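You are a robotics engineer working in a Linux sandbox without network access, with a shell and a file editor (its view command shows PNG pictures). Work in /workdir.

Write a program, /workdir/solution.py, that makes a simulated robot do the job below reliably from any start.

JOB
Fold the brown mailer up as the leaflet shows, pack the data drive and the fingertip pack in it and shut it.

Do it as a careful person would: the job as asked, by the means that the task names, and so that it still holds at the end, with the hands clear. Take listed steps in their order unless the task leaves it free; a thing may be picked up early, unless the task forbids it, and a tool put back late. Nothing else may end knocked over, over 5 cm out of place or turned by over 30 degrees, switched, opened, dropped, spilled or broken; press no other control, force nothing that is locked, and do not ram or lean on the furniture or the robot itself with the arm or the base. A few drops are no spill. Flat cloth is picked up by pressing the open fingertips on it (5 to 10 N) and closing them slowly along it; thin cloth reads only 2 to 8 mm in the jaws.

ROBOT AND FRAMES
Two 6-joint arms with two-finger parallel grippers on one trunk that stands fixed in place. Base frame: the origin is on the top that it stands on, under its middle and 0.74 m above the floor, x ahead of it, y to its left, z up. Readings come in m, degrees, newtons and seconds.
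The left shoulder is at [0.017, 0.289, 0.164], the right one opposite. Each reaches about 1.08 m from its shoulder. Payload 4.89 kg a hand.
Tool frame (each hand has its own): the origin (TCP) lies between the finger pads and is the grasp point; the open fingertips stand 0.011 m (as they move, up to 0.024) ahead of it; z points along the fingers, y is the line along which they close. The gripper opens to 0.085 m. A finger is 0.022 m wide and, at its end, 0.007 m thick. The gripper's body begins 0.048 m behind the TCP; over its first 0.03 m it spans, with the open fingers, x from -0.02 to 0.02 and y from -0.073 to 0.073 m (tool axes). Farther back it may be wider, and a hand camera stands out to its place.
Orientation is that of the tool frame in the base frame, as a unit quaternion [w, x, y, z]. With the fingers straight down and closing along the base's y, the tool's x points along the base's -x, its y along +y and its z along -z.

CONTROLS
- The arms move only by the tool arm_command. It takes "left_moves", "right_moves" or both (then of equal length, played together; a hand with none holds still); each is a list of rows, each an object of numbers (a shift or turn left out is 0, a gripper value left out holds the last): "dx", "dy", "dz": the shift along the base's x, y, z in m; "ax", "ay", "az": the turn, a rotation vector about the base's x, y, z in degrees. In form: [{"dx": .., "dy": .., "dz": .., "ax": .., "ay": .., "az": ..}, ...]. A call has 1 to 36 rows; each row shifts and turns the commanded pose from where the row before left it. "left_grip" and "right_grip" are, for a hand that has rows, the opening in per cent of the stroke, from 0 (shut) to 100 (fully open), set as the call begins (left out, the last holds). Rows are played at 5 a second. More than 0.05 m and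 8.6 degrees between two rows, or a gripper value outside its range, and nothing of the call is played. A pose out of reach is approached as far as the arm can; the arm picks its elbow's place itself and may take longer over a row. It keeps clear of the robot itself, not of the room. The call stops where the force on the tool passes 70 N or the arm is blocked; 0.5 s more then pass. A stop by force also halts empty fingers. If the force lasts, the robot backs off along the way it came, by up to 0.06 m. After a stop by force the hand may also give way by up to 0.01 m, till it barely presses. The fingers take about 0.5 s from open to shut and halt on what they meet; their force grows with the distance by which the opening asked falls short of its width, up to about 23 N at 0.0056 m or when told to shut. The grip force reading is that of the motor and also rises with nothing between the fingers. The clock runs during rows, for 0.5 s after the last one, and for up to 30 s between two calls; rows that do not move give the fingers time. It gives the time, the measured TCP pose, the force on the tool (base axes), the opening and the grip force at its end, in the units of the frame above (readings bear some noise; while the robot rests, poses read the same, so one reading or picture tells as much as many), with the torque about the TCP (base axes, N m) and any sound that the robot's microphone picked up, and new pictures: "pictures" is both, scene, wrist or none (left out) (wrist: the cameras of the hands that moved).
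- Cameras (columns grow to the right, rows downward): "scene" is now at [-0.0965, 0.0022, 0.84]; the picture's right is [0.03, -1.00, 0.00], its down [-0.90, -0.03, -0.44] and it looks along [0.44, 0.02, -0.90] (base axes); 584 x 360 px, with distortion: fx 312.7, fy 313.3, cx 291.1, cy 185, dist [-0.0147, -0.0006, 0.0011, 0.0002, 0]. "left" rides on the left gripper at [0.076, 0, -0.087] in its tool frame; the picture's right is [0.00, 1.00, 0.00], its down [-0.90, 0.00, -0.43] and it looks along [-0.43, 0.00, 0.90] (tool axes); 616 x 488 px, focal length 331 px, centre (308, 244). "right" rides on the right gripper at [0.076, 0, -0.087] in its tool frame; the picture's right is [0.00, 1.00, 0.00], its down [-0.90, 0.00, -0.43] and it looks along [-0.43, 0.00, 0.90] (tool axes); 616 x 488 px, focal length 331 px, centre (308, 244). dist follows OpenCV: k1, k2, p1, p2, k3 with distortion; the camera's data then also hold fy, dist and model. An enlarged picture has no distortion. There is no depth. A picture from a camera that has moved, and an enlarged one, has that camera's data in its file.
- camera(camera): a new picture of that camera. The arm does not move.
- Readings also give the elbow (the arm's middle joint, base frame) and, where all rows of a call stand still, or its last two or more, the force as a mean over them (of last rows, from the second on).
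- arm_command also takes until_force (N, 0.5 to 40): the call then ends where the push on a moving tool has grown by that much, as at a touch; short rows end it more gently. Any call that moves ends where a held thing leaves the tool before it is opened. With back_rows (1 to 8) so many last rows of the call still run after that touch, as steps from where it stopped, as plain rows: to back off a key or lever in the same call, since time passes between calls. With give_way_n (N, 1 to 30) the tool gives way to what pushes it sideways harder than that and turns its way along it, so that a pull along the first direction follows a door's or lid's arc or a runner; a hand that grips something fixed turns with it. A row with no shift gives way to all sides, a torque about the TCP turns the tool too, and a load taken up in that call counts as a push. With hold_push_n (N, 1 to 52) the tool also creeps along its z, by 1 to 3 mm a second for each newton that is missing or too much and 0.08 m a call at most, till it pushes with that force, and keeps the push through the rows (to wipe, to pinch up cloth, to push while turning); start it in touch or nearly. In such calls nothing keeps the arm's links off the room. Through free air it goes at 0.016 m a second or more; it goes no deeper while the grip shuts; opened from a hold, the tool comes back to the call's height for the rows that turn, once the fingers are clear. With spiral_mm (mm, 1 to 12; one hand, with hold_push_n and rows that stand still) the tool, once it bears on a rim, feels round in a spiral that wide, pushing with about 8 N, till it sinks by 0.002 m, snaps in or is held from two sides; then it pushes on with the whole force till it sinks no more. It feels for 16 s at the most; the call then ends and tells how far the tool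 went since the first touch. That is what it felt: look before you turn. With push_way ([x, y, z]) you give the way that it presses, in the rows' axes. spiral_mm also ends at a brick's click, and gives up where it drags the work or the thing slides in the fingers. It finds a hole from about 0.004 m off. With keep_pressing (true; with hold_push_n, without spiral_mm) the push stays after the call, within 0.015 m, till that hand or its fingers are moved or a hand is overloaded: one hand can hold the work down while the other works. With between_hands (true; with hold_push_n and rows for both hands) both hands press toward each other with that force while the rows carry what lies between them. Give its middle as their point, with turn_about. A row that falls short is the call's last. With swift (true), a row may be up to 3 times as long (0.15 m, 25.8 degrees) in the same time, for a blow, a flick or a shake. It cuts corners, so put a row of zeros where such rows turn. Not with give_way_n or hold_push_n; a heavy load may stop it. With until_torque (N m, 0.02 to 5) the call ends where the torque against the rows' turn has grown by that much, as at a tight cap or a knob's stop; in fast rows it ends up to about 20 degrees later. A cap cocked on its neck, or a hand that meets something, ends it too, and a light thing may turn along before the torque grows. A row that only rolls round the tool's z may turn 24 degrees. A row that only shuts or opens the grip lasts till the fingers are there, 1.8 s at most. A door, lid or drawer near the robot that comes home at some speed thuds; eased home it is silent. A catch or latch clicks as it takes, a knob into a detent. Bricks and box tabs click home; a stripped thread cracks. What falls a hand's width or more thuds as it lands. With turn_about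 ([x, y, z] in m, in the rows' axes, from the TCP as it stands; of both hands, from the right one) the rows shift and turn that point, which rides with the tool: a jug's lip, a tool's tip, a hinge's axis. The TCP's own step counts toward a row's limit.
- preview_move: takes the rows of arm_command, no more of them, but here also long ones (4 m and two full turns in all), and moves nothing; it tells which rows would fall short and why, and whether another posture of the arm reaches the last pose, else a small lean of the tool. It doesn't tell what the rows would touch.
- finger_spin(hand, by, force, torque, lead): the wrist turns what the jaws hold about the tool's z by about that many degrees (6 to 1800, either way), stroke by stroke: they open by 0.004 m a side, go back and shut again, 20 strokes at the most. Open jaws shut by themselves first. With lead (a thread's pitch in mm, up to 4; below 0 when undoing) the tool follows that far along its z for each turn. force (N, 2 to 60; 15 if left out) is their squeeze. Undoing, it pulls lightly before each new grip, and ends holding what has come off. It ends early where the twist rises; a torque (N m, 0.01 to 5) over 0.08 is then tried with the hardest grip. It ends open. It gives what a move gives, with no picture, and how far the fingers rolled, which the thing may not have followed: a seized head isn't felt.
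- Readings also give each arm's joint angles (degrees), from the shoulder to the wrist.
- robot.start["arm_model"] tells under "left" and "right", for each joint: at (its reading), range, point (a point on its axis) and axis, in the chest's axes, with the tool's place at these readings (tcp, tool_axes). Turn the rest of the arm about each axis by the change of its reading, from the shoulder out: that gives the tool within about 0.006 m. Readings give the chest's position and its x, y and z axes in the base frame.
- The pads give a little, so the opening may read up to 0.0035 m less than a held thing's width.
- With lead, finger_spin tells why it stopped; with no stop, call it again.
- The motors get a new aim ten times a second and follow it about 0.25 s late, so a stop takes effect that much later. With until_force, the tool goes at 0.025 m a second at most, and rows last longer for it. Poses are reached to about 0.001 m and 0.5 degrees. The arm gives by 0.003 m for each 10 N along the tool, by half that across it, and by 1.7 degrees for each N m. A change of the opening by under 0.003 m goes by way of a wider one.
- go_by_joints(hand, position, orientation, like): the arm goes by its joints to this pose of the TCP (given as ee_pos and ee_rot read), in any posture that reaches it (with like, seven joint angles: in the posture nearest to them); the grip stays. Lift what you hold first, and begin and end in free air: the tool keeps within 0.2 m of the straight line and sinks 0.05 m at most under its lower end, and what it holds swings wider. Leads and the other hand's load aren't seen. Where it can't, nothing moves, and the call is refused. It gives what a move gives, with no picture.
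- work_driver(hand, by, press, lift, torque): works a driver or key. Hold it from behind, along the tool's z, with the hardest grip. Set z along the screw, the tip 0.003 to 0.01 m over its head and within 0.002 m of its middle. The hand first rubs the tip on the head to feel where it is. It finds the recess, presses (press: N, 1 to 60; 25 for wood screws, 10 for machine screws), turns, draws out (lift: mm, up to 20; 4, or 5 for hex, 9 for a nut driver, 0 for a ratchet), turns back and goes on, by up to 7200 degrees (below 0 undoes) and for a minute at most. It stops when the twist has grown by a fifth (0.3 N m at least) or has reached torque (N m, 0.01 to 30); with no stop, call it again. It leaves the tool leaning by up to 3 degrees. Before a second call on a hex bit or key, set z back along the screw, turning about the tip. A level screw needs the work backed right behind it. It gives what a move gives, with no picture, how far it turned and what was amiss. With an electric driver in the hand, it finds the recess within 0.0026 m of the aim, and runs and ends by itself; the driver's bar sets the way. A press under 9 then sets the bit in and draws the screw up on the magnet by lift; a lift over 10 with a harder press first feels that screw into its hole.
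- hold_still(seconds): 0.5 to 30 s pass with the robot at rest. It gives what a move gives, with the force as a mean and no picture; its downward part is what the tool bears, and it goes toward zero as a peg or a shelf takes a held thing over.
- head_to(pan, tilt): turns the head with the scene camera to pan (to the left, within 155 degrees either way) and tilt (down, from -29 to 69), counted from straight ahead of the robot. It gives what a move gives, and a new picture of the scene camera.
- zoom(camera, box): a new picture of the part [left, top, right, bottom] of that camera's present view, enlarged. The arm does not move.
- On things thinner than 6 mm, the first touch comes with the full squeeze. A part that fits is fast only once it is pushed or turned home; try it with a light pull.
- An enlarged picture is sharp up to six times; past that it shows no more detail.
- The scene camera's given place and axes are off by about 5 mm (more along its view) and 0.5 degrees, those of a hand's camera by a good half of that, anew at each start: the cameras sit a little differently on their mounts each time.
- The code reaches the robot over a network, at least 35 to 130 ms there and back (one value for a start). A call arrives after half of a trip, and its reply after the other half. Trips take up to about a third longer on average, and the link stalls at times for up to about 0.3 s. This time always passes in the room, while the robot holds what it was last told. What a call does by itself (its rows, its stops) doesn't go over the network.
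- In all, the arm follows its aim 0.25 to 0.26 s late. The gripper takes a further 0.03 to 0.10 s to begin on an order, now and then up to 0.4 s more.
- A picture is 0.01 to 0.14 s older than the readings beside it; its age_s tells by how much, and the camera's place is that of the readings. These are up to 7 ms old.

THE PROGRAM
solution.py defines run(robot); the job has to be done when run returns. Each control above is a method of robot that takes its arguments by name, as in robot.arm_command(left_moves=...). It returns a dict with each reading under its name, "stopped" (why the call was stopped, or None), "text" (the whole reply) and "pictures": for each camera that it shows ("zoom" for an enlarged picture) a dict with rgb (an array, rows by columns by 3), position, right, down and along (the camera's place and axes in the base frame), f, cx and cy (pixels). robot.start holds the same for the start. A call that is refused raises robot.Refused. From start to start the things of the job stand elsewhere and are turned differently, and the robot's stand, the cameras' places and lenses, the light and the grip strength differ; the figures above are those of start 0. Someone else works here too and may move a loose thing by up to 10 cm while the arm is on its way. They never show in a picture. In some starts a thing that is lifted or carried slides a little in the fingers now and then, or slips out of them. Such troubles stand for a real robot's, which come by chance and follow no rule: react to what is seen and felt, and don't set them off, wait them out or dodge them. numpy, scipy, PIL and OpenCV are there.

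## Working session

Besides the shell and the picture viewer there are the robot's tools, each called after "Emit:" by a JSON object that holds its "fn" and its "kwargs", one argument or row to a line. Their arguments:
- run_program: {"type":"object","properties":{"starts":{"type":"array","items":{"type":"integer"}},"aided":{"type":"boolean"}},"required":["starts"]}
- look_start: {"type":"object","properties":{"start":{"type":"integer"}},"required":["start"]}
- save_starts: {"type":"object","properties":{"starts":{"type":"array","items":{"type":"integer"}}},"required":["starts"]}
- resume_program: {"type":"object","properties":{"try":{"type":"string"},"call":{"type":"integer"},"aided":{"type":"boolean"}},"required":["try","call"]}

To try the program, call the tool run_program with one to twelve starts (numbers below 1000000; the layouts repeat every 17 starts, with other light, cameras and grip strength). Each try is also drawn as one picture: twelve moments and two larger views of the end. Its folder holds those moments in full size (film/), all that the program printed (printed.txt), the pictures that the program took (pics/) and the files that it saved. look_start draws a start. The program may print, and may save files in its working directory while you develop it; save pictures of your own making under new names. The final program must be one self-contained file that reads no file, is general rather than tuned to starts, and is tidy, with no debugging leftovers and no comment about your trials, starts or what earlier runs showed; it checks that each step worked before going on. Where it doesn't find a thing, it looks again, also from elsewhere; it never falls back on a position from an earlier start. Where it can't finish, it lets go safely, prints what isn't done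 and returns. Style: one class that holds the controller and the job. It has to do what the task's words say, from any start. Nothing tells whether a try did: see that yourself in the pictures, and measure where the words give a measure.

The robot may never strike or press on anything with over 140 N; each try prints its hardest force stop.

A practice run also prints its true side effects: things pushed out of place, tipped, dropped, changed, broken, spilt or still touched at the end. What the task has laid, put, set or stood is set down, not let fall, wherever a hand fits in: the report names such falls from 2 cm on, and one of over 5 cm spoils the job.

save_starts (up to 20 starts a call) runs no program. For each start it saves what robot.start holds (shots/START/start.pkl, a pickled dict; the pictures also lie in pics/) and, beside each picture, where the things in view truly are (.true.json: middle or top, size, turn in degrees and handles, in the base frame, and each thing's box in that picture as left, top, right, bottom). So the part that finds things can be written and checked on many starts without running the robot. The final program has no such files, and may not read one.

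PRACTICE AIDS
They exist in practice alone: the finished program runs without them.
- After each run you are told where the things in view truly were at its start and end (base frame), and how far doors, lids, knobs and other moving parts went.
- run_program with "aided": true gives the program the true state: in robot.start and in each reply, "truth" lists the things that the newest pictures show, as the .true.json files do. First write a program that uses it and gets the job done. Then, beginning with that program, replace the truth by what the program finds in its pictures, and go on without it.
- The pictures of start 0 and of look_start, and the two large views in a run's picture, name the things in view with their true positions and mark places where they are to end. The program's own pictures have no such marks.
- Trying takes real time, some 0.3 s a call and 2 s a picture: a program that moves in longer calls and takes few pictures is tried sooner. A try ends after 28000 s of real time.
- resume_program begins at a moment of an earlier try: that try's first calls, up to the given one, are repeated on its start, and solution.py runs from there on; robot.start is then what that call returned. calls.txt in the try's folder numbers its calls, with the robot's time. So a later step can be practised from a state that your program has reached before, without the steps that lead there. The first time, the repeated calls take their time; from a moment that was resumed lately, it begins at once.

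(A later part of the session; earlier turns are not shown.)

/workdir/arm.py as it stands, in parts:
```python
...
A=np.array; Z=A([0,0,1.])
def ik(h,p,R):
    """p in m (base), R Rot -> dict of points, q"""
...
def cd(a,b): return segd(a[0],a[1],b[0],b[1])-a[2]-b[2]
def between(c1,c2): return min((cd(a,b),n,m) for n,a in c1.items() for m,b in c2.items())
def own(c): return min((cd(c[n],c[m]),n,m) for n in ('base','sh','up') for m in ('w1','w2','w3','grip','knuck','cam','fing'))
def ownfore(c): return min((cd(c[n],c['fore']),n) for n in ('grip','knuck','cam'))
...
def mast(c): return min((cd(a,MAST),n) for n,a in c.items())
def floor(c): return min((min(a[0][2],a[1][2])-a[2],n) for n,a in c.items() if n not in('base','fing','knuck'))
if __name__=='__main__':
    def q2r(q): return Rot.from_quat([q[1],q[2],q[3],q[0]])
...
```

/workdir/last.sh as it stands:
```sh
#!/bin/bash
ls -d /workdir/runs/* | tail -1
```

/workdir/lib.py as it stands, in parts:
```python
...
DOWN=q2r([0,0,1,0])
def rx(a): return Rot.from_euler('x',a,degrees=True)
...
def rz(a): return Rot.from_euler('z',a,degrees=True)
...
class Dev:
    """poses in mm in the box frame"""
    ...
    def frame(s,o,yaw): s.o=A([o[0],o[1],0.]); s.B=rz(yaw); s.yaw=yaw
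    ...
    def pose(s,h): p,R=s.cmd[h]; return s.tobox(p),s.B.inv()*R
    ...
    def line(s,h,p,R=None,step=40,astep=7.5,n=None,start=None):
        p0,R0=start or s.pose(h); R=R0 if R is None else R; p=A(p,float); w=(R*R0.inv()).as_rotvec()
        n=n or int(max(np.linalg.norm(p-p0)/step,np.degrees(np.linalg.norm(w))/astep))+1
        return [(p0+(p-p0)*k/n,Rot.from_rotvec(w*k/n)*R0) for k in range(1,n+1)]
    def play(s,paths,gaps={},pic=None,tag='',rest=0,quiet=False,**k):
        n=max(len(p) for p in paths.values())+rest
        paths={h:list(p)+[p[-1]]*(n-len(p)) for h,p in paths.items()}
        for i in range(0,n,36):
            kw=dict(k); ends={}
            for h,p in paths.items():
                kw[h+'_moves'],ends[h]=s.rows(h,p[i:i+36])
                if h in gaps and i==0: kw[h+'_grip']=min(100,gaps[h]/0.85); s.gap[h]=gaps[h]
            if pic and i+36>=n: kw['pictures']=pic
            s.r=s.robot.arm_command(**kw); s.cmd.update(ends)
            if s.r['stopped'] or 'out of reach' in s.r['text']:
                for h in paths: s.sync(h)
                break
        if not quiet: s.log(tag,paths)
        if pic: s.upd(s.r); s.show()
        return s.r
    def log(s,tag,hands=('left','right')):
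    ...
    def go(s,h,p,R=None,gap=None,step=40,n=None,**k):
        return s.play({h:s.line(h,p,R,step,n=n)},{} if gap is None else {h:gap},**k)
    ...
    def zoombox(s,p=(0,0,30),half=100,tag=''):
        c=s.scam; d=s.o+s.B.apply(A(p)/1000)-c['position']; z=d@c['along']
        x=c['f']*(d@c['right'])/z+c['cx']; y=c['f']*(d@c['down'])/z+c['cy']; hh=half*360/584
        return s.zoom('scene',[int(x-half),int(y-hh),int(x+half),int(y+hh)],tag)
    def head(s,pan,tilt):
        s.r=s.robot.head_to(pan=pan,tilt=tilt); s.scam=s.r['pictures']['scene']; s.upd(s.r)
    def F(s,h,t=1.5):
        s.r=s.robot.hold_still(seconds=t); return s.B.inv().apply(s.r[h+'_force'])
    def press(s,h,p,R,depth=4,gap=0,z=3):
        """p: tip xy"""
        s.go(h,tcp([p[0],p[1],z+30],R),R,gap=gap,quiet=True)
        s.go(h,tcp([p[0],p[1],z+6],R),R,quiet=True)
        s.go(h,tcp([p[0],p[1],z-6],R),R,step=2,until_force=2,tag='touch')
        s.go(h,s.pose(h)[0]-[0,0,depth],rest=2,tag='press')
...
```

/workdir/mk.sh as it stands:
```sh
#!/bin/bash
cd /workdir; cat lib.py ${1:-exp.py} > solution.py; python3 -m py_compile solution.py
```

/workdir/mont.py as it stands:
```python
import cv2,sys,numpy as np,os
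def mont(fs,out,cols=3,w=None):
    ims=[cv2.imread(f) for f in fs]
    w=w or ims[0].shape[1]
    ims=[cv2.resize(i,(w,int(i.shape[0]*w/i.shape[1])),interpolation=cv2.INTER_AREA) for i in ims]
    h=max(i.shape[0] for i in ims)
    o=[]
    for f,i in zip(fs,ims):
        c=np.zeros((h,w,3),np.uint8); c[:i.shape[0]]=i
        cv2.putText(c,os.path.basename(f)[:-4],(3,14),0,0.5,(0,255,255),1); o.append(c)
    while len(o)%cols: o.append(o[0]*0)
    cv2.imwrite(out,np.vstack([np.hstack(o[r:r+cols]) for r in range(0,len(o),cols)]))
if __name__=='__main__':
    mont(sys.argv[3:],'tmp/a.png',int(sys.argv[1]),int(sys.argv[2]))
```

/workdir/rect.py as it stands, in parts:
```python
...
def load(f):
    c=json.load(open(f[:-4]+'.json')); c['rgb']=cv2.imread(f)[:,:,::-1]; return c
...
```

Emit:
{"fn": "run_program", "kwargs": {
  "starts": [10]
}}

```text
start 10: the program crashed; ended at 0 s after 0 calls; force stops 0; side effects: none; picture: runs/009_start10/film.png
truly, at the start (base frame, m): brown mailer middle [0.24, -0.012, 0.002], turned 82.0 degrees; data drive middle [0.251, -0.317, 0.008], turned -144.0 degrees; brown mailer inside top [0.236, -0.012, 0.003], turned 82.0 degrees; fingertip pack middle [0.199, 0.273, 0.01], turned -169.0 degrees; brown mailer right front ear middle [0.355, 0.107, 0.002], turned to -0.0 degrees (shut 90.0, open 0.0); brown mailer right inner wall middle [0.27, 0.195, 0.002], turned to 0.0 degrees (shut 90.0, open 0.0); brown mailer right wall top middle [0.265, 0.161, 0.002], turned to 0.0 degrees (shut 90.0, open 0.0); brown mailer right outer wall middle [0.26, 0.126, 0.002], turned to 0.0 degrees (shut 90.0, open 0.0); brown mailer front wall middle [0.337, -0.026, 0.002], turned to 0.0 degrees (shut 90.0, open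 0.0); brown mailer right back ear middle [0.163, 0.135, 0.002], turned to 0.0 degrees (shut 90.0, open 0.0)
truly, at the end (base frame, m): brown mailer middle [0.24, -0.012, 0.002], turned 82.0 degrees; data drive middle [0.251, -0.317, 0.008], turned -144.0 degrees; brown mailer inside top [0.236, -0.012, 0.003], turned 82.0 degrees; fingertip pack middle [0.199, 0.273, 0.01], turned -169.0 degrees; brown mailer right front ear middle [0.355, 0.107, 0.002], turned to -0.0 degrees (shut 90.0, open 0.0); brown mailer right inner wall middle [0.27, 0.195, 0.002], turned to 0.0 degrees (shut 90.0, open 0.0); brown mailer right wall top middle [0.265, 0.161, 0.002], turned to 0.0 degrees (shut 90.0, open 0.0); brown mailer right outer wall middle [0.26, 0.126, 0.002], turned to 0.0 degrees (shut 90.0, open 0.0); brown mailer front wall middle [0.337, -0.026, 0.002], turned to 0.0 degrees (shut 90.0, open 0.0); brown mailer right back ear middle [0.163, 0.135, 0.002], turned to 0.0 degrees (shut 90.0, open 0.0)
truly, parts that move: brown mailer right front ear turns from 90 (shut) to 0 (open) degrees: -0 at the start, -0 to -0 on the way, -0 at the end; brown mailer right inner wall turns from 90 (shut) to 0 (open) degrees: 0 at the start, 0 to 0 on the way, 0 at the end; brown mailer right wall top turns from 90 (shut) to 0 (open) degrees: 0 at the start, 0 to 0 on the way, 0 at the end; brown mailer right outer wall turns from 90 (shut) to 0 (open) degrees: 0 at the start, 0 to 0 on the way, 0 at the end; brown mailer front wall turns from 90 (shut) to 0 (open) degrees: 0 at the start, 0 to 0 on the way, 0 at the end; brown mailer right back ear turns from 90 (shut) to 0 (open) degrees: 0 at the start, 0 to 0 on the way, 0 at the end
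Traceback (most recent call last):
  File "solution.py", line 99, in run
    d=Dev(robot); d.frame([0,0],0)
  File "solution.py", line 17, in __init__
    else: s.reframe()
          ~~~~~~~~~^^
  File "solution.py", line 20, in reframe
    t=s.T['mailer']; s.frame(t['centre'],(t['yaw']-90))
      ~~~^^^^^^^^^^
KeyError: 'mailer'
```

Emit:
{"fn": "run_program", "kwargs": {
  "starts": [10],
  "aided": true
}}

```text
start 10: the program ran to its end; ended at 25 s after 157 calls; force stops 0; side effects: none; picture: runs/010_start10/film.png
truly, at the start (base frame, m): brown mailer middle [0.24, -0.012, 0.002], turned 82.0 degrees; data drive middle [0.251, -0.317, 0.008], turned -144.0 degrees; brown mailer inside top [0.236, -0.012, 0.003], turned 82.0 degrees; fingertip pack middle [0.199, 0.273, 0.01], turned -169.0 degrees; brown mailer right front ear middle [0.355, 0.107, 0.002], turned to -0.0 degrees (shut 90.0, open 0.0); brown mailer right inner wall middle [0.27, 0.195, 0.002], turned to 0.0 degrees (shut 90.0, open 0.0); brown mailer right wall top middle [0.265, 0.161, 0.002], turned to 0.0 degrees (shut 90.0, open 0.0); brown mailer right outer wall middle [0.26, 0.126, 0.002], turned to 0.0 degrees (shut 90.0, open 0.0); brown mailer front wall middle [0.337, -0.026, 0.002], turned to 0.0 degrees (shut 90.0, open 0.0); brown mailer right back ear middle [0.163, 0.135, 0.002], turned to 0.0 degrees (shut 90.0, open 0.0)
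truly, at the end (base frame, m): brown mailer middle [0.24, -0.012, 0.002], turned 82.0 degrees; data drive middle [0.251, -0.317, 0.008], turned -144.0 degrees; brown mailer inside top [0.236, -0.012, 0.003], turned 82.0 degrees; fingertip pack middle [0.199, 0.273, 0.01], turned -169.0 degrees; brown mailer right front ear middle [0.355, 0.107, 0.002], turned to -0.0 degrees (shut 90.0, open 0.0); brown mailer right outer wall middle [0.26, 0.126, 0.002], turned to 0.0 degrees (shut 90.0, open 0.0); brown mailer front wall middle [0.337, -0.026, 0.002], turned to 0.0 degrees (shut 90.0, open 0.0); brown mailer right wall top middle [0.265, 0.161, 0.002], turned to 0.0 degrees (shut 90.0, open 0.0); brown mailer right inner wall middle [0.27, 0.195, 0.002], turned to 0.0 degrees (shut 90.0, open 0.0); brown mailer right back ear middle [0.163, 0.135, 0.002], turned to 0.0 degrees (shut 90.0, open 0.0); brown mailer back wall middle [0.143, 0.002, 0.002], turned to -0.0 degrees (shut 90.0, open 0.0); brown mailer left front ear middle [0.317, -0.16, 0.002], turned to -0.0 degrees (shut 90.0, open 0.0); brown mailer left outer wall middle [0.22, -0.151, 0.002], turned to 0.0 degrees (shut 90.0, open 0.0); brown mailer right lid wing middle [0.063, 0.135, 0.002], turned to 0.0 degrees (shut 90.0, open 0.0); brown mailer lid middle [0.048, 0.015, 0.002], turned to -0.0 degrees (shut 90.0, open 0.0); brown mailer left wall top middle [0.215, -0.185, 0.002], turned to 0.0 degrees (shut 90.0, open 0.0)
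truly, parts that move: brown mailer right front ear turns from 90 (shut) to 0 (open) degrees: -0 at the start, -0 to -0 on the way, -0 at the end; brown mailer right inner wall turns from 90 (shut) to 0 (open) degrees: 0 at the start, 0 to 0 on the way, 0 at the end; brown mailer right wall top turns from 90 (shut) to 0 (open) degrees: 0 at the start, 0 to 0 on the way, 0 at the end; brown mailer right outer wall turns from 90 (shut) to 0 (open) degrees: 0 at the start, 0 to 0 on the way, 0 at the end; brown mailer front wall turns from 90 (shut) to 0 (open) degrees: 0 at the start, 0 to 0 on the way, 0 at the end; brown mailer right back ear turns from 90 (shut) to 0 (open) degrees: 0 at the start, 0 to 0 on the way, 0 at the end; brown mailer left front ear turns from 90 (shut) to 0 (open) degrees: -0 at the start, -0 to -0 on the way, -0 at the end; brown mailer left inner wall turns from 90 (shut) to 0 (open) degrees: 0 at the start, 0 to 0 on the way, 0 at the end
8s : R[ 200.8 -120.3  119.5] err[ 0.8 -0.3 -0.5] F[ 0.  -0.9  0.3] g0.2 
   T  [box [240. -12.   2.] yaw -8 tilt 0]
12s : L[329.1 249.3  98.9] err[-0.9 -0.7 -1.1] F[ 0.1  0.4 -0.4] g0.1 
{'stopped': None, 'text': 'every row is in reach', 'every row is in reach': ''}
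{'stopped': None, 'text': 'every row is in reach', 'every row is in reach': ''}
{'stopped': None, 'text': "right hand would fall short: row 21, 22, 23, 24, 25, 26, 27, 28, 29, 30 (row 21: the arm would meet the robot's body; short by 0.005 m and 2.0 degrees; another posture of the arm reaches the last pose)", 'right hand would fall short': "row 21, 22, 23, 24, 25, 26, 27, 28, 29, 30 (row 21: the arm would meet the robot's body; short by 0.005 m and 2.0 degrees; another posture of the arm reaches the last pose)"}
{'stopped': None, 'text': "right hand would fall short: row 21, 22, 23, 24, 25, 26, 27, 28, 29, 30 (row 21: the arm would meet the robot's body; short by 0.012 m and 2.0 degrees; another posture of the arm reaches the last pose)", 'right hand would fall short': "row 21, 22, 23, 24, 25, 26, 27, 28, 29, 30 (row 21: the arm would meet the robot's body; short by 0.012 m and 2.0 degrees; another posture of the arm reaches the last pose)"}
17s : L[331.4  30.8  58.6] err[ 1.4  0.8 -1.4] F[ 0.3 -0.4  0.4] g0.1 
23s : L[300.7  59.   60.3] err[ 0.7 -1.   0.3] F[ 0.   0.1 -0.4] g0.1
```

```bash
cd /workdir; cat > fitprev.py <<'EOF'
import json,re,collections
from arm import *
D=json.load(open('runs/010_start10/prev.json'))
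res=collections.defaultdict(list); okmin=collections.defaultdict(lambda:9)
for e in D:
    L=ik('left',A(e['l'][0])/1000,Rot.from_quat(e['l'][1]))[1]
    m=re.search(r'\(row (\d+): ([^;]*);',e['text'])
    k=int(m.group(1)) if m else 31
    def ev(i):
        r=ik('right',A(e['path'][i][0])/1000,Rot.from_quat(e['path'][i][1]))
        if r is None: return None
        q,c=r; return dict(q=q,other=between(c,L),own=own(c),mast=mast(c),fore=ownfore(c))
    for i in range(max(0,k-8),k-1):
        v=ev(i)
        if v:
            for n in ('other','own','mast','fore'): okmin[(n,)+v[n][1:]]=min(okmin[(n,)+v[n][1:]],v[n][0])
    if m and k>1:
        a,b=ev(k-2),ev(k-1)
        if a and b: res[m.group(2)].append((a,b))
f=lambda t:f"{t[0]*1000:.0f}"+'/'.join(t[1:])
for why,l in res.items():
    print(why,len(l))
    if 'other' in why: print('  ',', '.join(f"{a['other'][0]*1000:.0f}>{f(b['other'])}" for a,b in sorted(l,key=lambda x:x[1]['other'][1:])))
    else:
        for a,b in l[:22]: print('  ',f(b['own']),f(b['mast']),f(b['fore']),b['q'].round())
print({'/'.join(k):round(v*1000) for k,v in okmin.items() if v<0.07})
EOF
python3 fitprev.py; R=$(./last.sh); python3 mont.py 1 616 $(ls $R/pics/*.png | tail -n 1)
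```

```text
the arm would meet the robot's body 19
   30base/w1 210sh 125grip [ -2. -16. 161. 183.  64. -85.]
   37up/w2 185w3 83cam [ 40.  -1. 160. 193. 100. -73.]
   28base/w1 206knuck 134grip [ 14. -31. 160. 157.  53.  -4.]
   177up/w2 -24w3 65grip [  76.   23.  136.  189.  126. -114.]
   156up/w2 -10w3 52grip [ 84.  14. 140. 173. 139.  93.]
   17base/w1 213sh 134grip [ -5. -20. 162. 163.  52. -45.]
   37up/w2 216w2 102cam [ 31. -11. 160. 189.  87. -61.]
   35base/w1 209w3 102cam [ 33. -17. 160. 187.  90. -75.]
   38up/w2 201knuck 128grip [ 26.  -1. 160. 191.  60. -87.]
   19base/w1 207up 138grip [-13. -55. 161. 115.  47. -64.]
   -3sh/cam 178up 133grip [-22. -63. 155.  96.  54. -55.]
   7sh/cam 168fing 145grip [  -7.  -52.  160.   78.   32. -101.]
   31base/w1 201knuck 136grip [  6. -41. 159. 125.  49. -32.]
   29base/w1 194el 142grip [ -13.  -19.  161.  154.   38. -135.]
   21up/w2 207sh 145grip [  3.  -9. 162. 139.  31. -18.]
   29base/w1 187el 143grip [ -15.  -25.  160.  114.   38. -106.]
   27up/w2 209sh 135grip [ -1. -10. 161. 183.  51. -34.]
   164up/w2 -14w3 56grip [ 84.  23. 139. 206. 135.  30.]
   32up/w2 209sh 135grip [   0.    2.  160.  181.   51. -113.]
joint 6 at its end (1 is at the shoulder) 2
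   309up/w2 203up 127grip [  31.   60.   58.   47.   62. -180.]
   264up/w2 211sh 139grip [ 20.  26. 112.  99.  44. 180.]
the arm would meet the other arm 8
   -5>-17cam/grip, -3>-12grip/grip, -19>-25grip/grip, 18>8grip/w3, -34>-43knuck/grip, -10>-19w2/w2, 24>8w3/grip, -7>-19w3/w2
{'other/knuck/grip': -35, 'own/up/w2': 37, 'mast/w3': -13, 'fore/grip': 43, 'own/up/w3': 62, 'other/w2/w2': -10, 'other/cam/grip': -42, 'other/fing/grip': -37, 'own/base/w1': 34, 'other/grip/grip': -24, 'fore/cam': 40, 'mast/w2': 22, 'other/w3/w2': -7, 'mast/cam': 62, 'other/w2/w3': 24, 'own/sh/cam': 11, 'other/knuck/knuck': -7, 'other/fing/fing': -9, 'other/grip/knuck': -59, 'other/fing/knuck': -23, 'other/w3/grip': 24, 'other/grip/w2': 36, 'other/grip/w3': 18, 'other/knuck/w3': 0, 'other/knuck/w2': 25, 'other/cam/knuck': 54, 'other/grip/fing': -45, 'own/sh/w2': 50, 'other/knuck/cam': 9, 'other/grip/cam': 5, 'other/fing/cam': 48}
```

View /workdir/tmp/a.png

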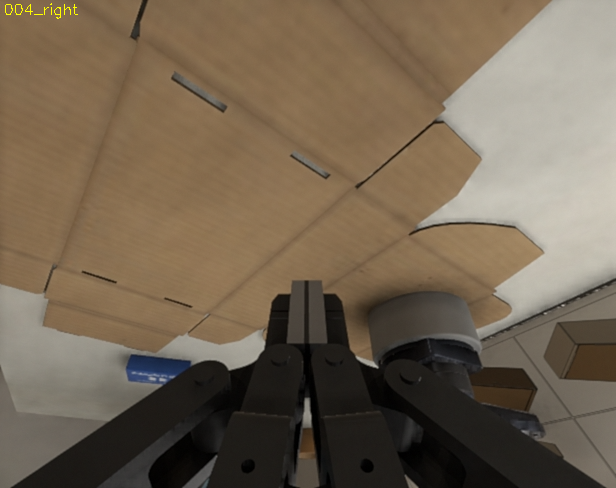

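```bash
cd /workdir
python3 - <<'EOF'
s=open('lib.py').read()
s=s.replace("if s.r['stopped'] or 'out of reach' in s.r['text']:","if s.r['stopped'] or 'out of reach' in s.r['text'] or any(np.linalg.norm(s.cmd[h][0]-s.r[h+'_ee_pos'])>0.025 for h in paths):")
s=s.replace("""        if not quiet: s.log(tag,paths)""","""        bad='out of reach' in s.r['text'] or (s.r['stopped'] and 'as was asked' not in s.r['stopped'])
        if not quiet or bad or 'click' in s.r['text']: s.log(tag,paths)
        if 'out of reach' in s.r['text']: raise SystemExit""")
i=s.index('    def press(')
s=s[:i]+'''    def home(s):
        o,y=s.o,s.yaw; s.frame([0,0],0)
        s.play({h:s.line(h,[450,300*k,220],rz(-90*k)*DOWN,n=18) for h,k in (('left',1),('right',-1))},quiet=True); s.frame(o,y)
    def press(s,h,p,R,depth=8,gap=85,z=3,above=40):
        """p: tip xy"""
        L=reach(gap)
        s.go(h,tcp([p[0],p[1],z+above],R,L),R,gap=gap,quiet=True)
        M=R.as_matrix(); low=abs(M[2,0])*11+abs(M[2,1])*(gap/2+7)
        s.go(h,tcp([p[0],p[1],z+low+3],R,L),R,quiet=True)
        s.go(h,tcp([p[0],p[1],z+low-depth],R,L),R,step=3,rest=1,tag='press')
    def up(s,h,dz=60,**k): s.go(h,s.pose(h)[0]+[0,0,8],quiet=True,step=4); s.go(h,s.pose(h)[0]+[0,0,dz-8],quiet=True,**k)
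def reach(gap): return float(np.interp(gap,[0,20,40,60,75,85],[23.8,23.8,22.3,18.9,14.6,11]))
def tcp(tip,R,L=23.8): return A(tip,float)-R.apply([0,0,L])
def cs(a): return np.cos(np.radians(a)),np.sin(np.radians(a))
'''
open('lib.py','w').write(s)
EOF
cat > exp.py <<'EOF'
def lift(d,p,n,r,R,angles,half=11,over=3,view=(0,0,0)):
    """p edge point, n outward normal, r lever"""
    p=A(p+[0.]); n=A(n+[0.])
    d.go('right',p+n*(half+8)+[0,0,60],R,gap=0,quiet=True)
    d.go('right',p+n*(half+8)+[0,0,28],R,quiet=True)
    d.go('right',p+n*(half+8)+[0,0,23.3],step=2,rest=1,tag='down')
    d.go('right',p+n*(half-over)+[0,0,23.8],step=2,rest=2,tag='push')
    a0=0
    for a in angles:
        path=[(p+n*(half-r+(r-over)*cs(b)[0])+[0,0,23.8+(r-over)*cs(b)[1]],R) for b in np.linspace(a0,a,5)[1:]]
        d.play({'right':path},rest=2,tag=f'a{a}'); d.zoombox(view,110); a0=a
    d.go('right',d.pose('right')[0]+n*50,step=10,quiet=True); d.zoombox(view,110,'rel')
    d.go('right',d.pose('right')[0]+[0,0,100],quiet=True)
def run(robot):
    d=Dev(robot); d.head(0,63); d.home()
    H=rz(-180)*DOWN
    d.go('left',[-20,0,100],rz(-150)*DOWN,quiet=True)
    d.press('left',[-20,10],H)
    p=d.pose('left')[0]
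    d.frame([0.36,0],0)
    d.go('left',p,H,step=8,rest=1,tag='drag'); d.zoombox()
    d.up('left'); d.zoombox()
    d.press('left',[-10,45],rx(0)*H,10)
    lift(d,[0,-240],[0,-1],132,rz(90)*DOWN,[5,15,30,45],view=(0,-80,0))
    d.go('right',[150,-150,130],rz(135)*DOWN,quiet=True)
    lift(d,[129,-60],[1,0],62.5,rz(180)*DOWN,[5,15,30,45])
    d.go('right',[0,-250,130],rz(90)*DOWN,quiet=True)
    lift(d,[-210,-151.3],[0,-1],54,rz(90)*DOWN,[10,25,45],view=(-100,-50,0))
EOF
./mk.sh
```

```text
(no output)
```

Emit:
{"fn": "run_program", "kwargs": {
  "starts": [0],
  "aided": true
}}

```text
start 0: the program ran to its end; ended at 80 s after 59 calls; force stops 0; side effects: lab mailer is still touched; picture: runs/011_start0/film.png
truly, at the start (base frame, m): brown mailer middle [0.309, -0.043, 0.002], turned 115.0 degrees; data drive middle [0.298, -0.397, 0.008], turned 86.0 degrees; brown mailer inside top [0.305, -0.045, 0.003], turned 115.0 degrees; fingertip pack middle [0.193, 0.295, 0.01], turned -58.0 degrees; brown mailer front wall middle [0.397, -0.001, 0.002], turned to 0.0 degrees (shut 90.0, open 0.0); brown mailer right front ear middle [0.338, 0.12, 0.002], turned to -0.0 degrees (shut 90.0, open 0.0); brown mailer left front ear middle [0.454, -0.124, 0.002], turned to -0.0 degrees (shut 90.0, open 0.0); brown mailer right outer wall middle [0.249, 0.083, 0.002], turned to 0.0 degrees (shut 90.0, open 0.0); brown mailer left inner wall middle [0.398, -0.232, 0.002], turned to 0.0 degrees (shut 90.0, open 0.0); brown mailer right wall top middle [0.234, 0.115, 0.002], turned to 0.0 degrees (shut 90.0, open 0.0); brown mailer right inner wall middle [0.219, 0.146, 0.002], turned to 0.0 degrees (shut 90.0, open 0.0); brown mailer left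 wall top middle [0.383, -0.201, 0.002], turned to 0.0 degrees (shut 90.0, open 0.0)
truly, at the end (base frame, m): brown mailer middle [0.345, -0.018, 0.002], turned 109.0 degrees; brown mailer inside top [0.342, -0.02, 0.003], turned 109.0 degrees; fingertip pack middle [0.193, 0.295, 0.01], turned -58.0 degrees; brown mailer right outer wall middle [0.3, 0.114, 0.002], turned to 0.0 degrees (shut 90.0, open 0.0); brown mailer front wall middle [0.438, 0.014, 0.002], turned to 0.0 degrees (shut 90.0, open 0.0); brown mailer right wall top middle [0.288, 0.147, 0.002], turned to -0.0 degrees (shut 90.0, open 0.0); brown mailer back wall middle [0.253, -0.05, 0.002], turned to 0.0 degrees (shut 90.0, open 0.0); brown mailer right back ear middle [0.21, 0.078, 0.002], turned to 0.0 degrees (shut 90.0, open 0.0); brown mailer right inner wall middle [0.277, 0.179, 0.002], turned to -0.0 degrees (shut 90.0, open 0.0); brown mailer left lid wing middle [0.2, -0.196, 0.002], turned to 0.0 degrees (shut 90.0, open 0.0); brown mailer tuck flap middle [0.074, -0.112, 0.002], turned to 0.1 degrees (shut 90.0, open 0.0); brown mailer lid middle [0.162, -0.082, 0.002], turned to -0.0 degrees (shut 90.0, open 0.0); brown mailer left outer wall middle [0.391, -0.151, 0.002], turned to 0.0 degrees (shut 90.0, open 0.0); brown mailer left front ear middle [0.481, -0.114, 0.002], turned to -0.0 degrees (shut 90.0, open 0.0); brown mailer left back ear middle [0.298, -0.177, 0.002], turned to 0.0 degrees (shut 90.0, open 0.0); brown mailer right lid wing middle [0.121, 0.032, 0.002], turned to 0.0 degrees (shut 90.0, open 0.0)
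truly, parts that move: brown mailer front wall turns from 90 (shut) to 0 (open) degrees: 0 at the start, 0 to 0.2 on the way, 0 at the end; brown mailer right front ear turns from 90 (shut) to 0 (open) degrees: -0 at the start, -0 to -0 on the way, 0 at the end; brown mailer left front ear turns from 90 (shut) to 0 (open) degrees: -0 at the start, -0 to -0 on the way, -0 at the end; brown mailer right outer wall turns from 90 (shut) to 0 (open) degrees: 0 at the start, 0 to 0 on the way, 0 at the end; brown mailer left inner wall turns from 90 (shut) to 0 (open) degrees: 0 at the start, 0 to 0 on the way, 0 at the end; brown mailer right wall top turns from 90 (shut) to 0 (open) degrees: 0 at the start, 0 to 0 on the way, -0 at the end; brown mailer right inner wall turns from 90 (shut) to 0 (open) degrees: 0 at the start, 0 to 0 on the way, -0 at the end; brown mailer left wall top turns from 90 (shut) to 0 (open) degrees: 0 at the start, 0 to 0 on the way, -0 at the end
14s press: L[-21.9   9.8  13.4] err[-1.9 -0.2  7.4] F[-0.6  3.9 18.2] g85.9 
17s drag: L[-21.9   6.8  12.3] err[-1.9 -3.2  6.3] aerr1.1 F[-5.5 -3.9 16. ] g86.8 
   T  [box [-16. -19.   2.] yaw 19 tilt 0]
   T  [box [-15. -18.   2.] yaw 19 tilt 0]
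23s press: L[-11.7  43.1  13.2] err[-1.7 -1.9  9.2] F[-6.   3.6 24.6] g85.7 
27s down: R[   0.  -257.8   26.4] err[0.  1.2 3.1] F[-1.7 -0.6  9.8] g0.1 
29s push: R[   1.5 -249.    26.8] err[ 1.5 -1.   3. ] F[-0.3 -4.1  9.2] g0.1 
31s a5: R[  -0.1 -248.1   35.5] F[ 0.2 -0.7 -0.8] g0.1 
   T  [box [-15. -18.   2.] yaw 19 tilt 0]
33s a15: R[  -0.8 -244.2   57.4] F[-0.4  0.4 -0.2] g0.1 
   T  [box [-15. -18.   2.] yaw 19 tilt 0]
35s a30: R[  -1.3 -231.8   89.4] err[-1.3 -1.1  1.1] F[-0.3  0.6 -0.1] g0.1 
   T  [box [-15. -18.   2.] yaw 19 tilt 0]
37s a45: R[  -0.5 -209.9  116. ] err[-0.5  0.3  1. ] F[-0.6  0.5  0.6] g0.1 
   T  [box [-15. -18.   2.] yaw 19 tilt 0]
   T rel [box [-15. -18.   2.] yaw 19 tilt 0]
47s down: R[148.5 -59.7  26.2] err[0.5 0.3 2.9] F[-1.  -1.1  6.1] g0.1 
49s push: R[138.5 -59.8  27. ] err[1.5 0.2 3.2] F[ 3.5 -0.8  5.5] g0.1 
51s a5: R[136.5 -59.   29.6] err[-0.3  1.   0.6] F[-0.6  0.2 -0.1] g0.1 
   T  [box [-15. -18.   2.] yaw 19 tilt 0]
53s a15: R[135.7 -60.1  39.3] F[ 0.1  0.6 -0.1] g0.1 
   T  [box [-15. -18.   2.] yaw 19 tilt 0]
55s a30: R[129.4 -59.8  54.5] err[0.4 0.2 1. ] F[-0.3 -0.3 -0.1] g0.1 
   T  [box [-15. -18.   2.] yaw 19 tilt 0]
57s a45: R[119.6 -59.9  66.4] F[ 0.4 -0.6 -0.3] g0.1 
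   T  [box [-15. -18.   2.] yaw 19 tilt 0]
   T rel [box [-15. -18.   2.] yaw 19 tilt 0]
68s down: R[-207.8 -169.9   26.5] err[2.2 0.4 3.2] F[-2.  -4.4 15.9] g0.1 
70s push: R[-208.8 -159.8   26.5] err[ 1.2 -0.5  2.7] F[ 0.6 -6.  13.2] g0.1 
72s a10: R[-209.9 -158.5   32.1] F[ 0.   0.3 -0.4] g0.1 
   T  [box [-15. -18.   2.] yaw 19 tilt 0]
74s a25: R[-209.2 -154.7   44.9] err[ 0.8 -0.2 -0.5] F[ 0.4  0.9 -0.1] g0.1 
   T  [box [-15. -18.   2.] yaw 19 tilt 0]
76s a45: R[-209.5 -144.9   59.7] F[-0.4  0.4  0.9] g0.1 
   T  [box [-15. -18.   2.] yaw 19 tilt 0]
   T rel [box [-15. -18.   2.] yaw 19 tilt 0]
```

```bash
cd /workdir; cat > exp.py <<'EOF'
def lift(d,p,n,r,R,angles,half=11,over=3,view=(0,0,0),gap=0,L=23.8):
    """p edge point, n outward normal, r lever"""
    p=A(p+[0.]); n=A(n+[0.])
    d.go('right',p+n*(half+8)+[0,0,60],R,gap=gap,quiet=True)
    d.go('right',p+n*(half+8)+[0,0,L+4],R,quiet=True)
    d.go('right',p+n*(half+8)+[0,0,L-0.8],step=2,rest=1,tag='down')
    d.go('right',p+n*(half-over)+[0,0,L-0.3],step=2,rest=2,tag='push')
    a0=0
    for a in angles:
        path=[(p+n*(half-r+(r-over)*cs(b)[0])+[0,0,L+(r-over)*cs(b)[1]],R) for b in np.linspace(a0,a,5)[1:]]
        d.play({'right':path},rest=2,tag=f'a{a}'); d.zoombox(view,110); a0=a
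    d.go('right',d.pose('right')[0]+n*50,step=10,quiet=True); d.zoombox(view,110,'rel')
    d.go('right',d.pose('right')[0]+[0,0,100],quiet=True)
def run(robot):
    d=Dev(robot); d.head(0,63); d.home()
    H=rz(-180)*DOWN
    d.go('left',[0,45,100],rz(-150)*DOWN,quiet=True)
    d.press('left',[0,45],H,14)
    R=rz(90)*DOWN
    for p,z in (([-110,-220],0),([0,-140],3)):
        d.press('right',p,R,8,gap=0,z=z)
        for dv in (20,-20):
            d.go('right',d.pose('right')[0]+[0,dv,0],step=2,tag='slide'); print(d.F('right',2))
        d.up('right')
    d.zoombox()
    lift(d,[0,-240],[0,-1],132,rz(90)*DOWN,[5,15,30,45],view=(0,-80,0),over=4)
    d.go('right',[150,-150,130],rz(135)*DOWN,quiet=True)
    lift(d,[129,-50],[1,0],62.5,rz(180)*DOWN,[5,15,30,45],over=5)
EOF
./mk.sh
```

```text
(no output)
```

Emit:
{"fn": "run_program", "kwargs": {
  "starts": [9],
  "aided": true
}}

```text
start 9: the program ran to its end; ended at 16 s after 8 calls; force stops 0; side effects: lab mailer is still touched; picture: runs/012_start9/film.png
truly, at the start (base frame, m): brown mailer middle [0.278, -0.025, 0.002], turned 79.0 degrees; data drive middle [0.257, -0.428, 0.008], turned -23.0 degrees; brown mailer inside top [0.274, -0.024, 0.003], turned 79.0 degrees; fingertip pack middle [0.127, 0.248, 0.01], turned -178.0 degrees; brown mailer right front ear middle [0.398, 0.09, 0.002], turned to -0.0 degrees (shut 90.0, open 0.0); brown mailer left front ear middle [0.348, -0.175, 0.002], turned to -0.0 degrees (shut 90.0, open 0.0); brown mailer front wall middle [0.374, -0.043, 0.002], turned to 0.0 degrees (shut 90.0, open 0.0); brown mailer left inner wall middle [0.239, -0.23, 0.002], turned to 0.0 degrees (shut 90.0, open 0.0); brown mailer left wall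 top middle [0.245, -0.197, 0.002], turned to 0.0 degrees (shut 90.0, open 0.0); brown mailer right wall top middle [0.31, 0.147, 0.002], turned to 0.0 degrees (shut 90.0, open 0.0); brown mailer right inner wall middle [0.316, 0.181, 0.002], turned to 0.0 degrees (shut 90.0, open 0.0); brown mailer right outer wall middle [0.304, 0.113, 0.002], turned to 0.0 degrees (shut 90.0, open 0.0); brown mailer left outer wall middle [0.252, -0.162, 0.002], turned to 0.0 degrees (shut 90.0, open 0.0)
truly, at the end (base frame, m): brown mailer middle [0.278, -0.025, 0.002], turned 79.0 degrees; data drive middle [0.257, -0.428, 0.008], turned -23.0 degrees; brown mailer inside top [0.274, -0.024, 0.003], turned 79.0 degrees; fingertip pack middle [0.127, 0.248, 0.01], turned -178.0 degrees; brown mailer right outer wall middle [0.304, 0.113, 0.002], turned to 0.0 degrees (shut 90.0, open 0.0); brown mailer front wall middle [0.374, -0.043, 0.002], turned to 0.0 degrees (shut 90.0, open 0.0); brown mailer left back ear middle [0.158, -0.139, 0.002], turned to 0.0 degrees (shut 90.0, open 0.0); brown mailer back wall middle [0.181, -0.007, 0.002], turned to 0.0 degrees (shut 90.0, open 0.0); brown mailer left inner wall middle [0.239, -0.23, 0.002], turned to -0.0 degrees (shut 90.0, open 0.0); brown mailer right back ear middle [0.208, 0.126, 0.002], turned to 0.0 degrees (shut 90.0, open 0.0); brown mailer left wall top middle [0.245, -0.197, 0.002], turned to -0.0 degrees (shut 90.0, open 0.0); brown mailer left lid wing middle [0.063, -0.107, 0.002], turned to -0.0 degrees (shut 90.0, open 0.0); brown mailer left outer wall middle [0.252, -0.162, 0.002], turned to 0.0 degrees (shut 90.0, open 0.0); brown mailer right inner wall middle [0.316, 0.181, 0.002], turned to -0.0 degrees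 (shut 90.0, open 0.0); brown mailer lid middle [0.087, 0.011, 0.002], turned to -0.0 degrees (shut 90.0, open 0.0); brown mailer left front ear middle [0.348, -0.175, 0.002], turned to 0.0 degrees (shut 90.0, open 0.0)
truly, parts that move: brown mailer right front ear turns from 90 (shut) to 0 (open) degrees: -0 at the start, -0 to -0 on the way, 0 at the end; brown mailer left front ear turns from 90 (shut) to 0 (open) degrees: -0 at the start, -0 to -0 on the way, 0 at the end; brown mailer front wall turns from 90 (shut) to 0 (open) degrees: 0 at the start, 0 to 0 on the way, 0 at the end; brown mailer left inner wall turns from 90 (shut) to 0 (open) degrees: 0 at the start, 0 to 0 on the way, -0 at the end; brown mailer left wall top turns from 90 (shut) to 0 (open) degrees: 0 at the start, 0 to 0 on the way, -0 at the end; brown mailer right wall top turns from 90 (shut) to 0 (open) degrees: 0 at the start, 0 to 0 on the way, -0 at the end; brown mailer right inner wall turns from 90 (shut) to 0 (open) degrees: 0 at the start, 0 to 0 on the way, -0 at the end; brown mailer right outer wall turns from 90 (shut) to 0 (open) degrees: 0 at the start, 0 to 0 on the way, 0 at the end
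13s press: L[ 0.8 43.6 13. ] err[ 0.8 -1.4 13. ] F[-5.   3.5 35. ] g85.5 
16s : R[-109.3 -220.4   64.5] F[ 0.4 -0.2  0.2] g0.1 right hand OOR: row 1 (row 1: the arm would meet the robot's body; short by 0.038 m and 0.0 degrees)
```

```bash
cd /workdir; cat > dry.py <<'EOF'
"""kinematic dry run of solution.py: python3 dry.py START"""
import sys,pickle,json,runpy,io,contextlib
from arm import *
def q2r(q): return Rot.from_quat([q[1],q[2],q[3],q[0]])
def problems(P):
    out=[];C={}
    for h in P:
        r=ik(h,*P[h])
        if r is None: out.append(f'{h} unreachable'); continue
        q,c=r; C[h]=c
        if q[2]>157: out.append(f'{h} elbow')
        if abs(q[5])>172: out.append(f'{h} q7')
        if not 8<q[4]<168: out.append(f'{h} q6')
        if not -64<q[3]<271: out.append(f'{h} q5')
        o=own(c)
        if o[0]<0.03 and o[2]!='fing' and (o[0]<0.015 or o[2]!='cam'): out.append(f'{h} own {o[1:]}')
        if mast(c)[0]<0.04: out.append(f'{h} mast {mast(c)[1]}')
        f=floor(c)
        if f[0]<0.0: out.append(f'{h} floor {f[1]}')
    if len(C)==2:
        G=('grip','knuck','cam','fing')
        for n,a in C['left'].items():
            for m,b in C['right'].items():
                if cd(a,b)<(0.003 if n in G and m in G else 0.025): out.append(f'arms {n}/{m}')
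    return out
class Fake:
    Refused=Exception
    def __init__(s,i):
        s.start=pickle.load(open(f'shots/{i}/start.pkl','rb')); s.start['truth']=json.load(open(f'shots/{i}/pics/000_scene.true.json'))['things']
        s.P={h:(A(s.start[h+'_ee_pos']),q2r(s.start[h+'_ee_rot'])) for h in('left','right')}; s.n=0; s.bad=0
    def rep(s):
        r=dict(s.start); r['text']=''; r['truth']=[]
        for h,(p,R) in s.P.items():
            q=R.as_quat(); r[h+'_ee_pos']=p; r[h+'_ee_rot']=[q[3],*q[:3]]
        return r
    def arm_command(s,**k):
        s.n+=1; seen=[]
        for i in range(max(len(k.get(h+'_moves',[])) for h in s.P)):
            for h in s.P:
                if h+'_moves' in k:
                    w=k[h+'_moves'][i]; p,R=s.P[h]; d=A([w.get(a,0) for a in('dx','dy','dz')]); a=A([w.get(a,0) for a in('ax','ay','az')])
                    if np.linalg.norm(d)>0.05 or np.linalg.norm(a)>8.6: seen.append('ROW TOO LONG')
                    s.P[h]=(p+d,Rot.from_rotvec(np.radians(a))*R)
            seen+=[x for x in problems(s.P) if x not in seen]
        if seen:
            import traceback
            ln=[f.lineno-NLIB for f in traceback.extract_stack() if f.filename.endswith('solution.py') and f.lineno>NLIB]
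            print('call',s.n,'line',ln,seen,{h:(s.P[h][0]*1000).round() for h in s.P},file=sys.stderr); s.bad+=1
        return s.rep()
    def __getattr__(s,n):
        def f(**k): s.n+=1; return s.rep()
        return f
if __name__=='__main__':
    NLIB=len(open('lib.py').readlines())
    for i in sys.argv[1:]:
        f=Fake(int(i))
        with contextlib.redirect_stdout(io.StringIO()): runpy.run_path('solution.py')['run'](f)
        print('start',i,'calls',f.n,'bad',f.bad)
EOF
sed -i 's/(\[-110,-220\],0)/([115,-215],0)/' exp.py; ./mk.sh; python3 dry.py 9
```

```text
start 9 calls 56 bad 6call 26 line [26, 4] ['right elbow'] {'left': array([287.,  19.,   0.]), 'right': array([ 229., -279.,   60.])}
call 27 line [26, 5] ['right elbow', "right own ('base', 'w1')"] {'left': array([287.,  19.,   0.]), 'right': array([ 229., -279.,   28.])}
call 28 line [26, 6] ['right elbow', "right own ('base', 'w1')"] {'left': array([287.,  19.,   0.]), 'right': array([ 229., -279.,   23.])}
call 29 line [26, 7] ['right elbow', "right own ('base', 'w1')"] {'left': array([287.,  19.,   0.]), 'right': array([ 231., -267.,   24.])}
call 30 line [26, 11] ['right elbow', "right own ('base', 'w1')"] {'left': array([287.,  19.,   0.]), 'right': array([ 231., -267.,   35.])}
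call 32 line [26, 11] ['right elbow'] {'left': array([287.,  19.,   0.]), 'right': array([ 232., -263.,   57.])}
```

```bash
cd /workdir; sed -i 's/(\[115,-215\],0)/([105,-215],0)/' exp.py; ./mk.sh; python3 dry.py 1
```

```text
start 1 calls 56 bad 0
```

Emit:
{"fn": "run_program", "kwargs": {
  "starts": [1],
  "aided": true
}}

```text
start 1: the program ran to its end; ended at 81 s after 56 calls; force stops 0; side effects: lab mailer is still touched; picture: runs/013_start1/film.png
truly, at the start (base frame, m): brown mailer middle [0.269, 0.108, 0.002], turned 76.0 degrees; data drive middle [0.294, -0.283, 0.008], turned 77.0 degrees; brown mailer inside top [0.265, 0.109, 0.003], turned 76.0 degrees; fingertip pack middle [0.216, 0.434, 0.01], turned -118.0 degrees; brown mailer left front ear middle [0.33, -0.046, 0.002], turned to -0.0 degrees (shut 90.0, open 0.0); brown mailer front wall middle [0.364, 0.084, 0.002], turned to 0.0 degrees (shut 90.0, open 0.0); brown mailer left outer wall middle [0.235, -0.027, 0.002], turned to 0.0 degrees (shut 90.0, open 0.0); brown mailer right front ear middle [0.396, 0.215, 0.002], turned to -0.0 degrees (shut 90.0, open 0.0); brown mailer left wall top middle [0.226, -0.061, 0.002], turned to 0.0 degrees (shut 90.0, open 0.0); brown mailer left inner wall middle [0.218, -0.094, 0.002], turned to 0.0 degrees (shut 90.0, open 0.0)
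truly, at the end (base frame, m): brown mailer middle [0.269, 0.109, 0.002], turned 75.0 degrees; data drive middle [0.294, -0.283, 0.008], turned 77.0 degrees; brown mailer inside top [0.265, 0.11, 0.003], turned 75.0 degrees; fingertip pack middle [0.216, 0.434, 0.01], turned -118.0 degrees; brown mailer right outer wall middle [0.305, 0.244, 0.002], turned to 0.0 degrees (shut 90.0, open 0.0); brown mailer front wall middle [0.362, 0.085, 0.011], turned to 17.2 degrees (shut 90.0, open 0.0); brown mailer back wall middle [0.174, 0.134, 0.002], turned to 0.0 degrees (shut 90.0, open 0.0); brown mailer right wall top middle [0.313, 0.278, 0.002], turned to -0.0 degrees (shut 90.0, open 0.0); brown mailer right front ear middle [0.396, 0.215, 0.01], turned to 0.0 degrees (shut 90.0, open 0.0); brown mailer right back ear middle [0.21, 0.264, 0.002], turned to 0.0 degrees (shut 90.0, open 0.0); brown mailer right inner wall middle [0.322, 0.311, 0.002], turned to -0.0 degrees (shut 90.0, open 0.0); brown mailer left outer wall middle [0.234, -0.027, 0.002], turned to 0.8 degrees (shut 90.0, open 0.0); brown mailer left front ear middle [0.328, -0.046, 0.01], turned to 0.0 degrees (shut 90.0, open 0.0); brown mailer lid middle [0.081, 0.158, 0.002], turned to -0.0 degrees (shut 90.0, open 0.0); brown mailer left back ear middle [0.142, 0.003, 0.002], turned to 0.0 degrees (shut 90.0, open 0.0); brown mailer right lid wing middle [0.11, 0.275, 0.002], turned to 0.0 degrees (shut 90.0, open 0.0)
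truly, parts that move: brown mailer left front ear turns from 90 (shut) to 0 (open) degrees: -0 at the start, -0 to -0 on the way, 0 at the end; brown mailer front wall turns from 90 (shut) to 0 (open) degrees: 0 at the start, 0 to 43.4 on the way, 17.2 at the end; brown mailer left outer wall turns from 90 (shut) to 0 (open) degrees: 0 at the start, 0 to 5.6 on the way, 0.8 at the end; brown mailer right front ear turns from 90 (shut) to 0 (open) degrees: -0 at the start, -0 to -0 on the way, 0 at the end; brown mailer left wall top turns from 90 (shut) to 0 (open) degrees: 0 at the start, -0.8 to 10 on the way, -0.8 at the end; brown mailer left inner wall turns from 90 (shut) to 0 (open) degrees: 0 at the start, -0.8 to 9.7 on the way, -0.8 at the end; brown mailer right inner wall turns from 90 (shut) to 0 (open) degrees: 0 at the start, 0 to 0 on the way, -0 at the end; brown mailer right wall top turns from 90 (shut) to 0 (open) degrees: 0 at the start, 0 to 0 on the way, -0 at the end
12s press: L[ 0.4 45.2 13.1] err[ 0.4  0.2 13.1] F[-8.  -3.9 35.8] g85.8 
17s press: R[ 105.6 -215.3   23.6] err[ 0.6 -0.3  7.8] F[-4.  -8.2 21.3] g0.2 
19s slide: R[ 104.8 -197.1   23.9] err[-0.2 -2.1  8.1] F[  1.5 -13.   22.8] g0.2 
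[  1.7 -13.8  22.6]
25s slide: R[ 106.5 -209.7   23.9] err[1.5 5.3 8.1] F[ 0.7 11.  17.8] g0.2 
[ 0.5 12.  19.3]
33s press: R[   2.1 -139.8   26.4] err[2.1 0.2 7.6] F[-0.6 -4.5 16.7] g0.2 
36s slide: R[   0.9 -121.7   26.5] err[ 0.9 -1.7  7.7] F[ -0.3 -11.3  19.7] g0.2 
[  0.1 -11.9  21. ]
41s slide: R[   1.3 -135.1   26.4] err[1.3 4.9 7.6] F[ 1.2  8.7 14.9] g0.2 
[ 0.1  8.3 15.7]
   T  [box [0.7 1.2 2. ] yaw 0 tilt 0]
50s down: R[   0.6 -258.8   24. ] err[0.6 0.2 1. ] F[-0.2  0.  -0.3] g0.2 
52s push: R[  -0.2 -249.2   24. ] err[-0.2 -2.2  0.5] F[-1.6 -6.6  2.2] g0.2 
54s a5: R[   0.2 -248.3   35.4] err[ 0.2 -1.8  0.4] F[-3.2 -6.9  0.1] g0.2 
   T  LIW=2 LOW=3 LWT=2 [box [0.7 1.2 2. ] yaw 0 tilt 0]
56s a15: R[   0.7 -243.    58. ] err[ 0.7 -0.4  1.1] F[-0.8 -4.7  1.4] g0.2 
   T  LIW=10 LOW=6 LWT=10 [box [0.7 1.2 2. ] yaw 0 tilt 0]
58s a30: R[  -0.1 -229.    90. ] err[-0.1  0.8  2.2] F[ 0.7 -0.7  0.7] g0.2 
   T  [box [0.7 1.2 2. ] yaw 0 tilt 0]
59s a45: R[  -0.3 -208.5  115.3] err[-0.3  1.1  1. ] F[0.1 0.3 0.7] g0.2 
   T  [box [0.7 1.2 2. ] yaw 0 tilt 0]
   T rel [box [0.7 1.2 2. ] yaw 0 tilt 0]
68s down: R[148.9 -48.6  23.9] err[0.9 1.4 0.9] F[ 0.  -0.2  0.7] g0.2 
70s push: R[140.2 -48.8  25.5] err[5.2 1.2 2. ] F[12.4 -0.9 -0.3] g0.2 
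72s a5: R[139.3 -49.2  30.1] err[4.5 0.8 1.3] F[12.5  0.3 -1.5] g0.2 
   T  FW=5 [box [-0.2  1.   2. ] yaw 0 tilt 0]
74s a15: R[137.4 -49.3  39.7] err[4.4 0.7 1. ] F[11.8  0.2 -2.3] g0.2 
   T  FW=14 [box [-0.2  1.   2. ] yaw -1 tilt 0]
76s a30: R[131.9 -49.2  54.6] err[4.6 0.8 2.1] F[12.6 -2.1  1.6] g0.2 
   T  FW=29 [box [-0.2  1.   2. ] yaw -1 tilt 0]
78s a45: R[122.3 -49.2  68.1] err[4.2 0.8 3.6] F[ 9.6 -1.8  3.6] g0.2 
   T  FW=43 [box [-0.2  1.   2. ] yaw -1 tilt 0]
   T rel FW=17 [box [-0.2  1.   2. ] yaw -1 tilt 0]
```

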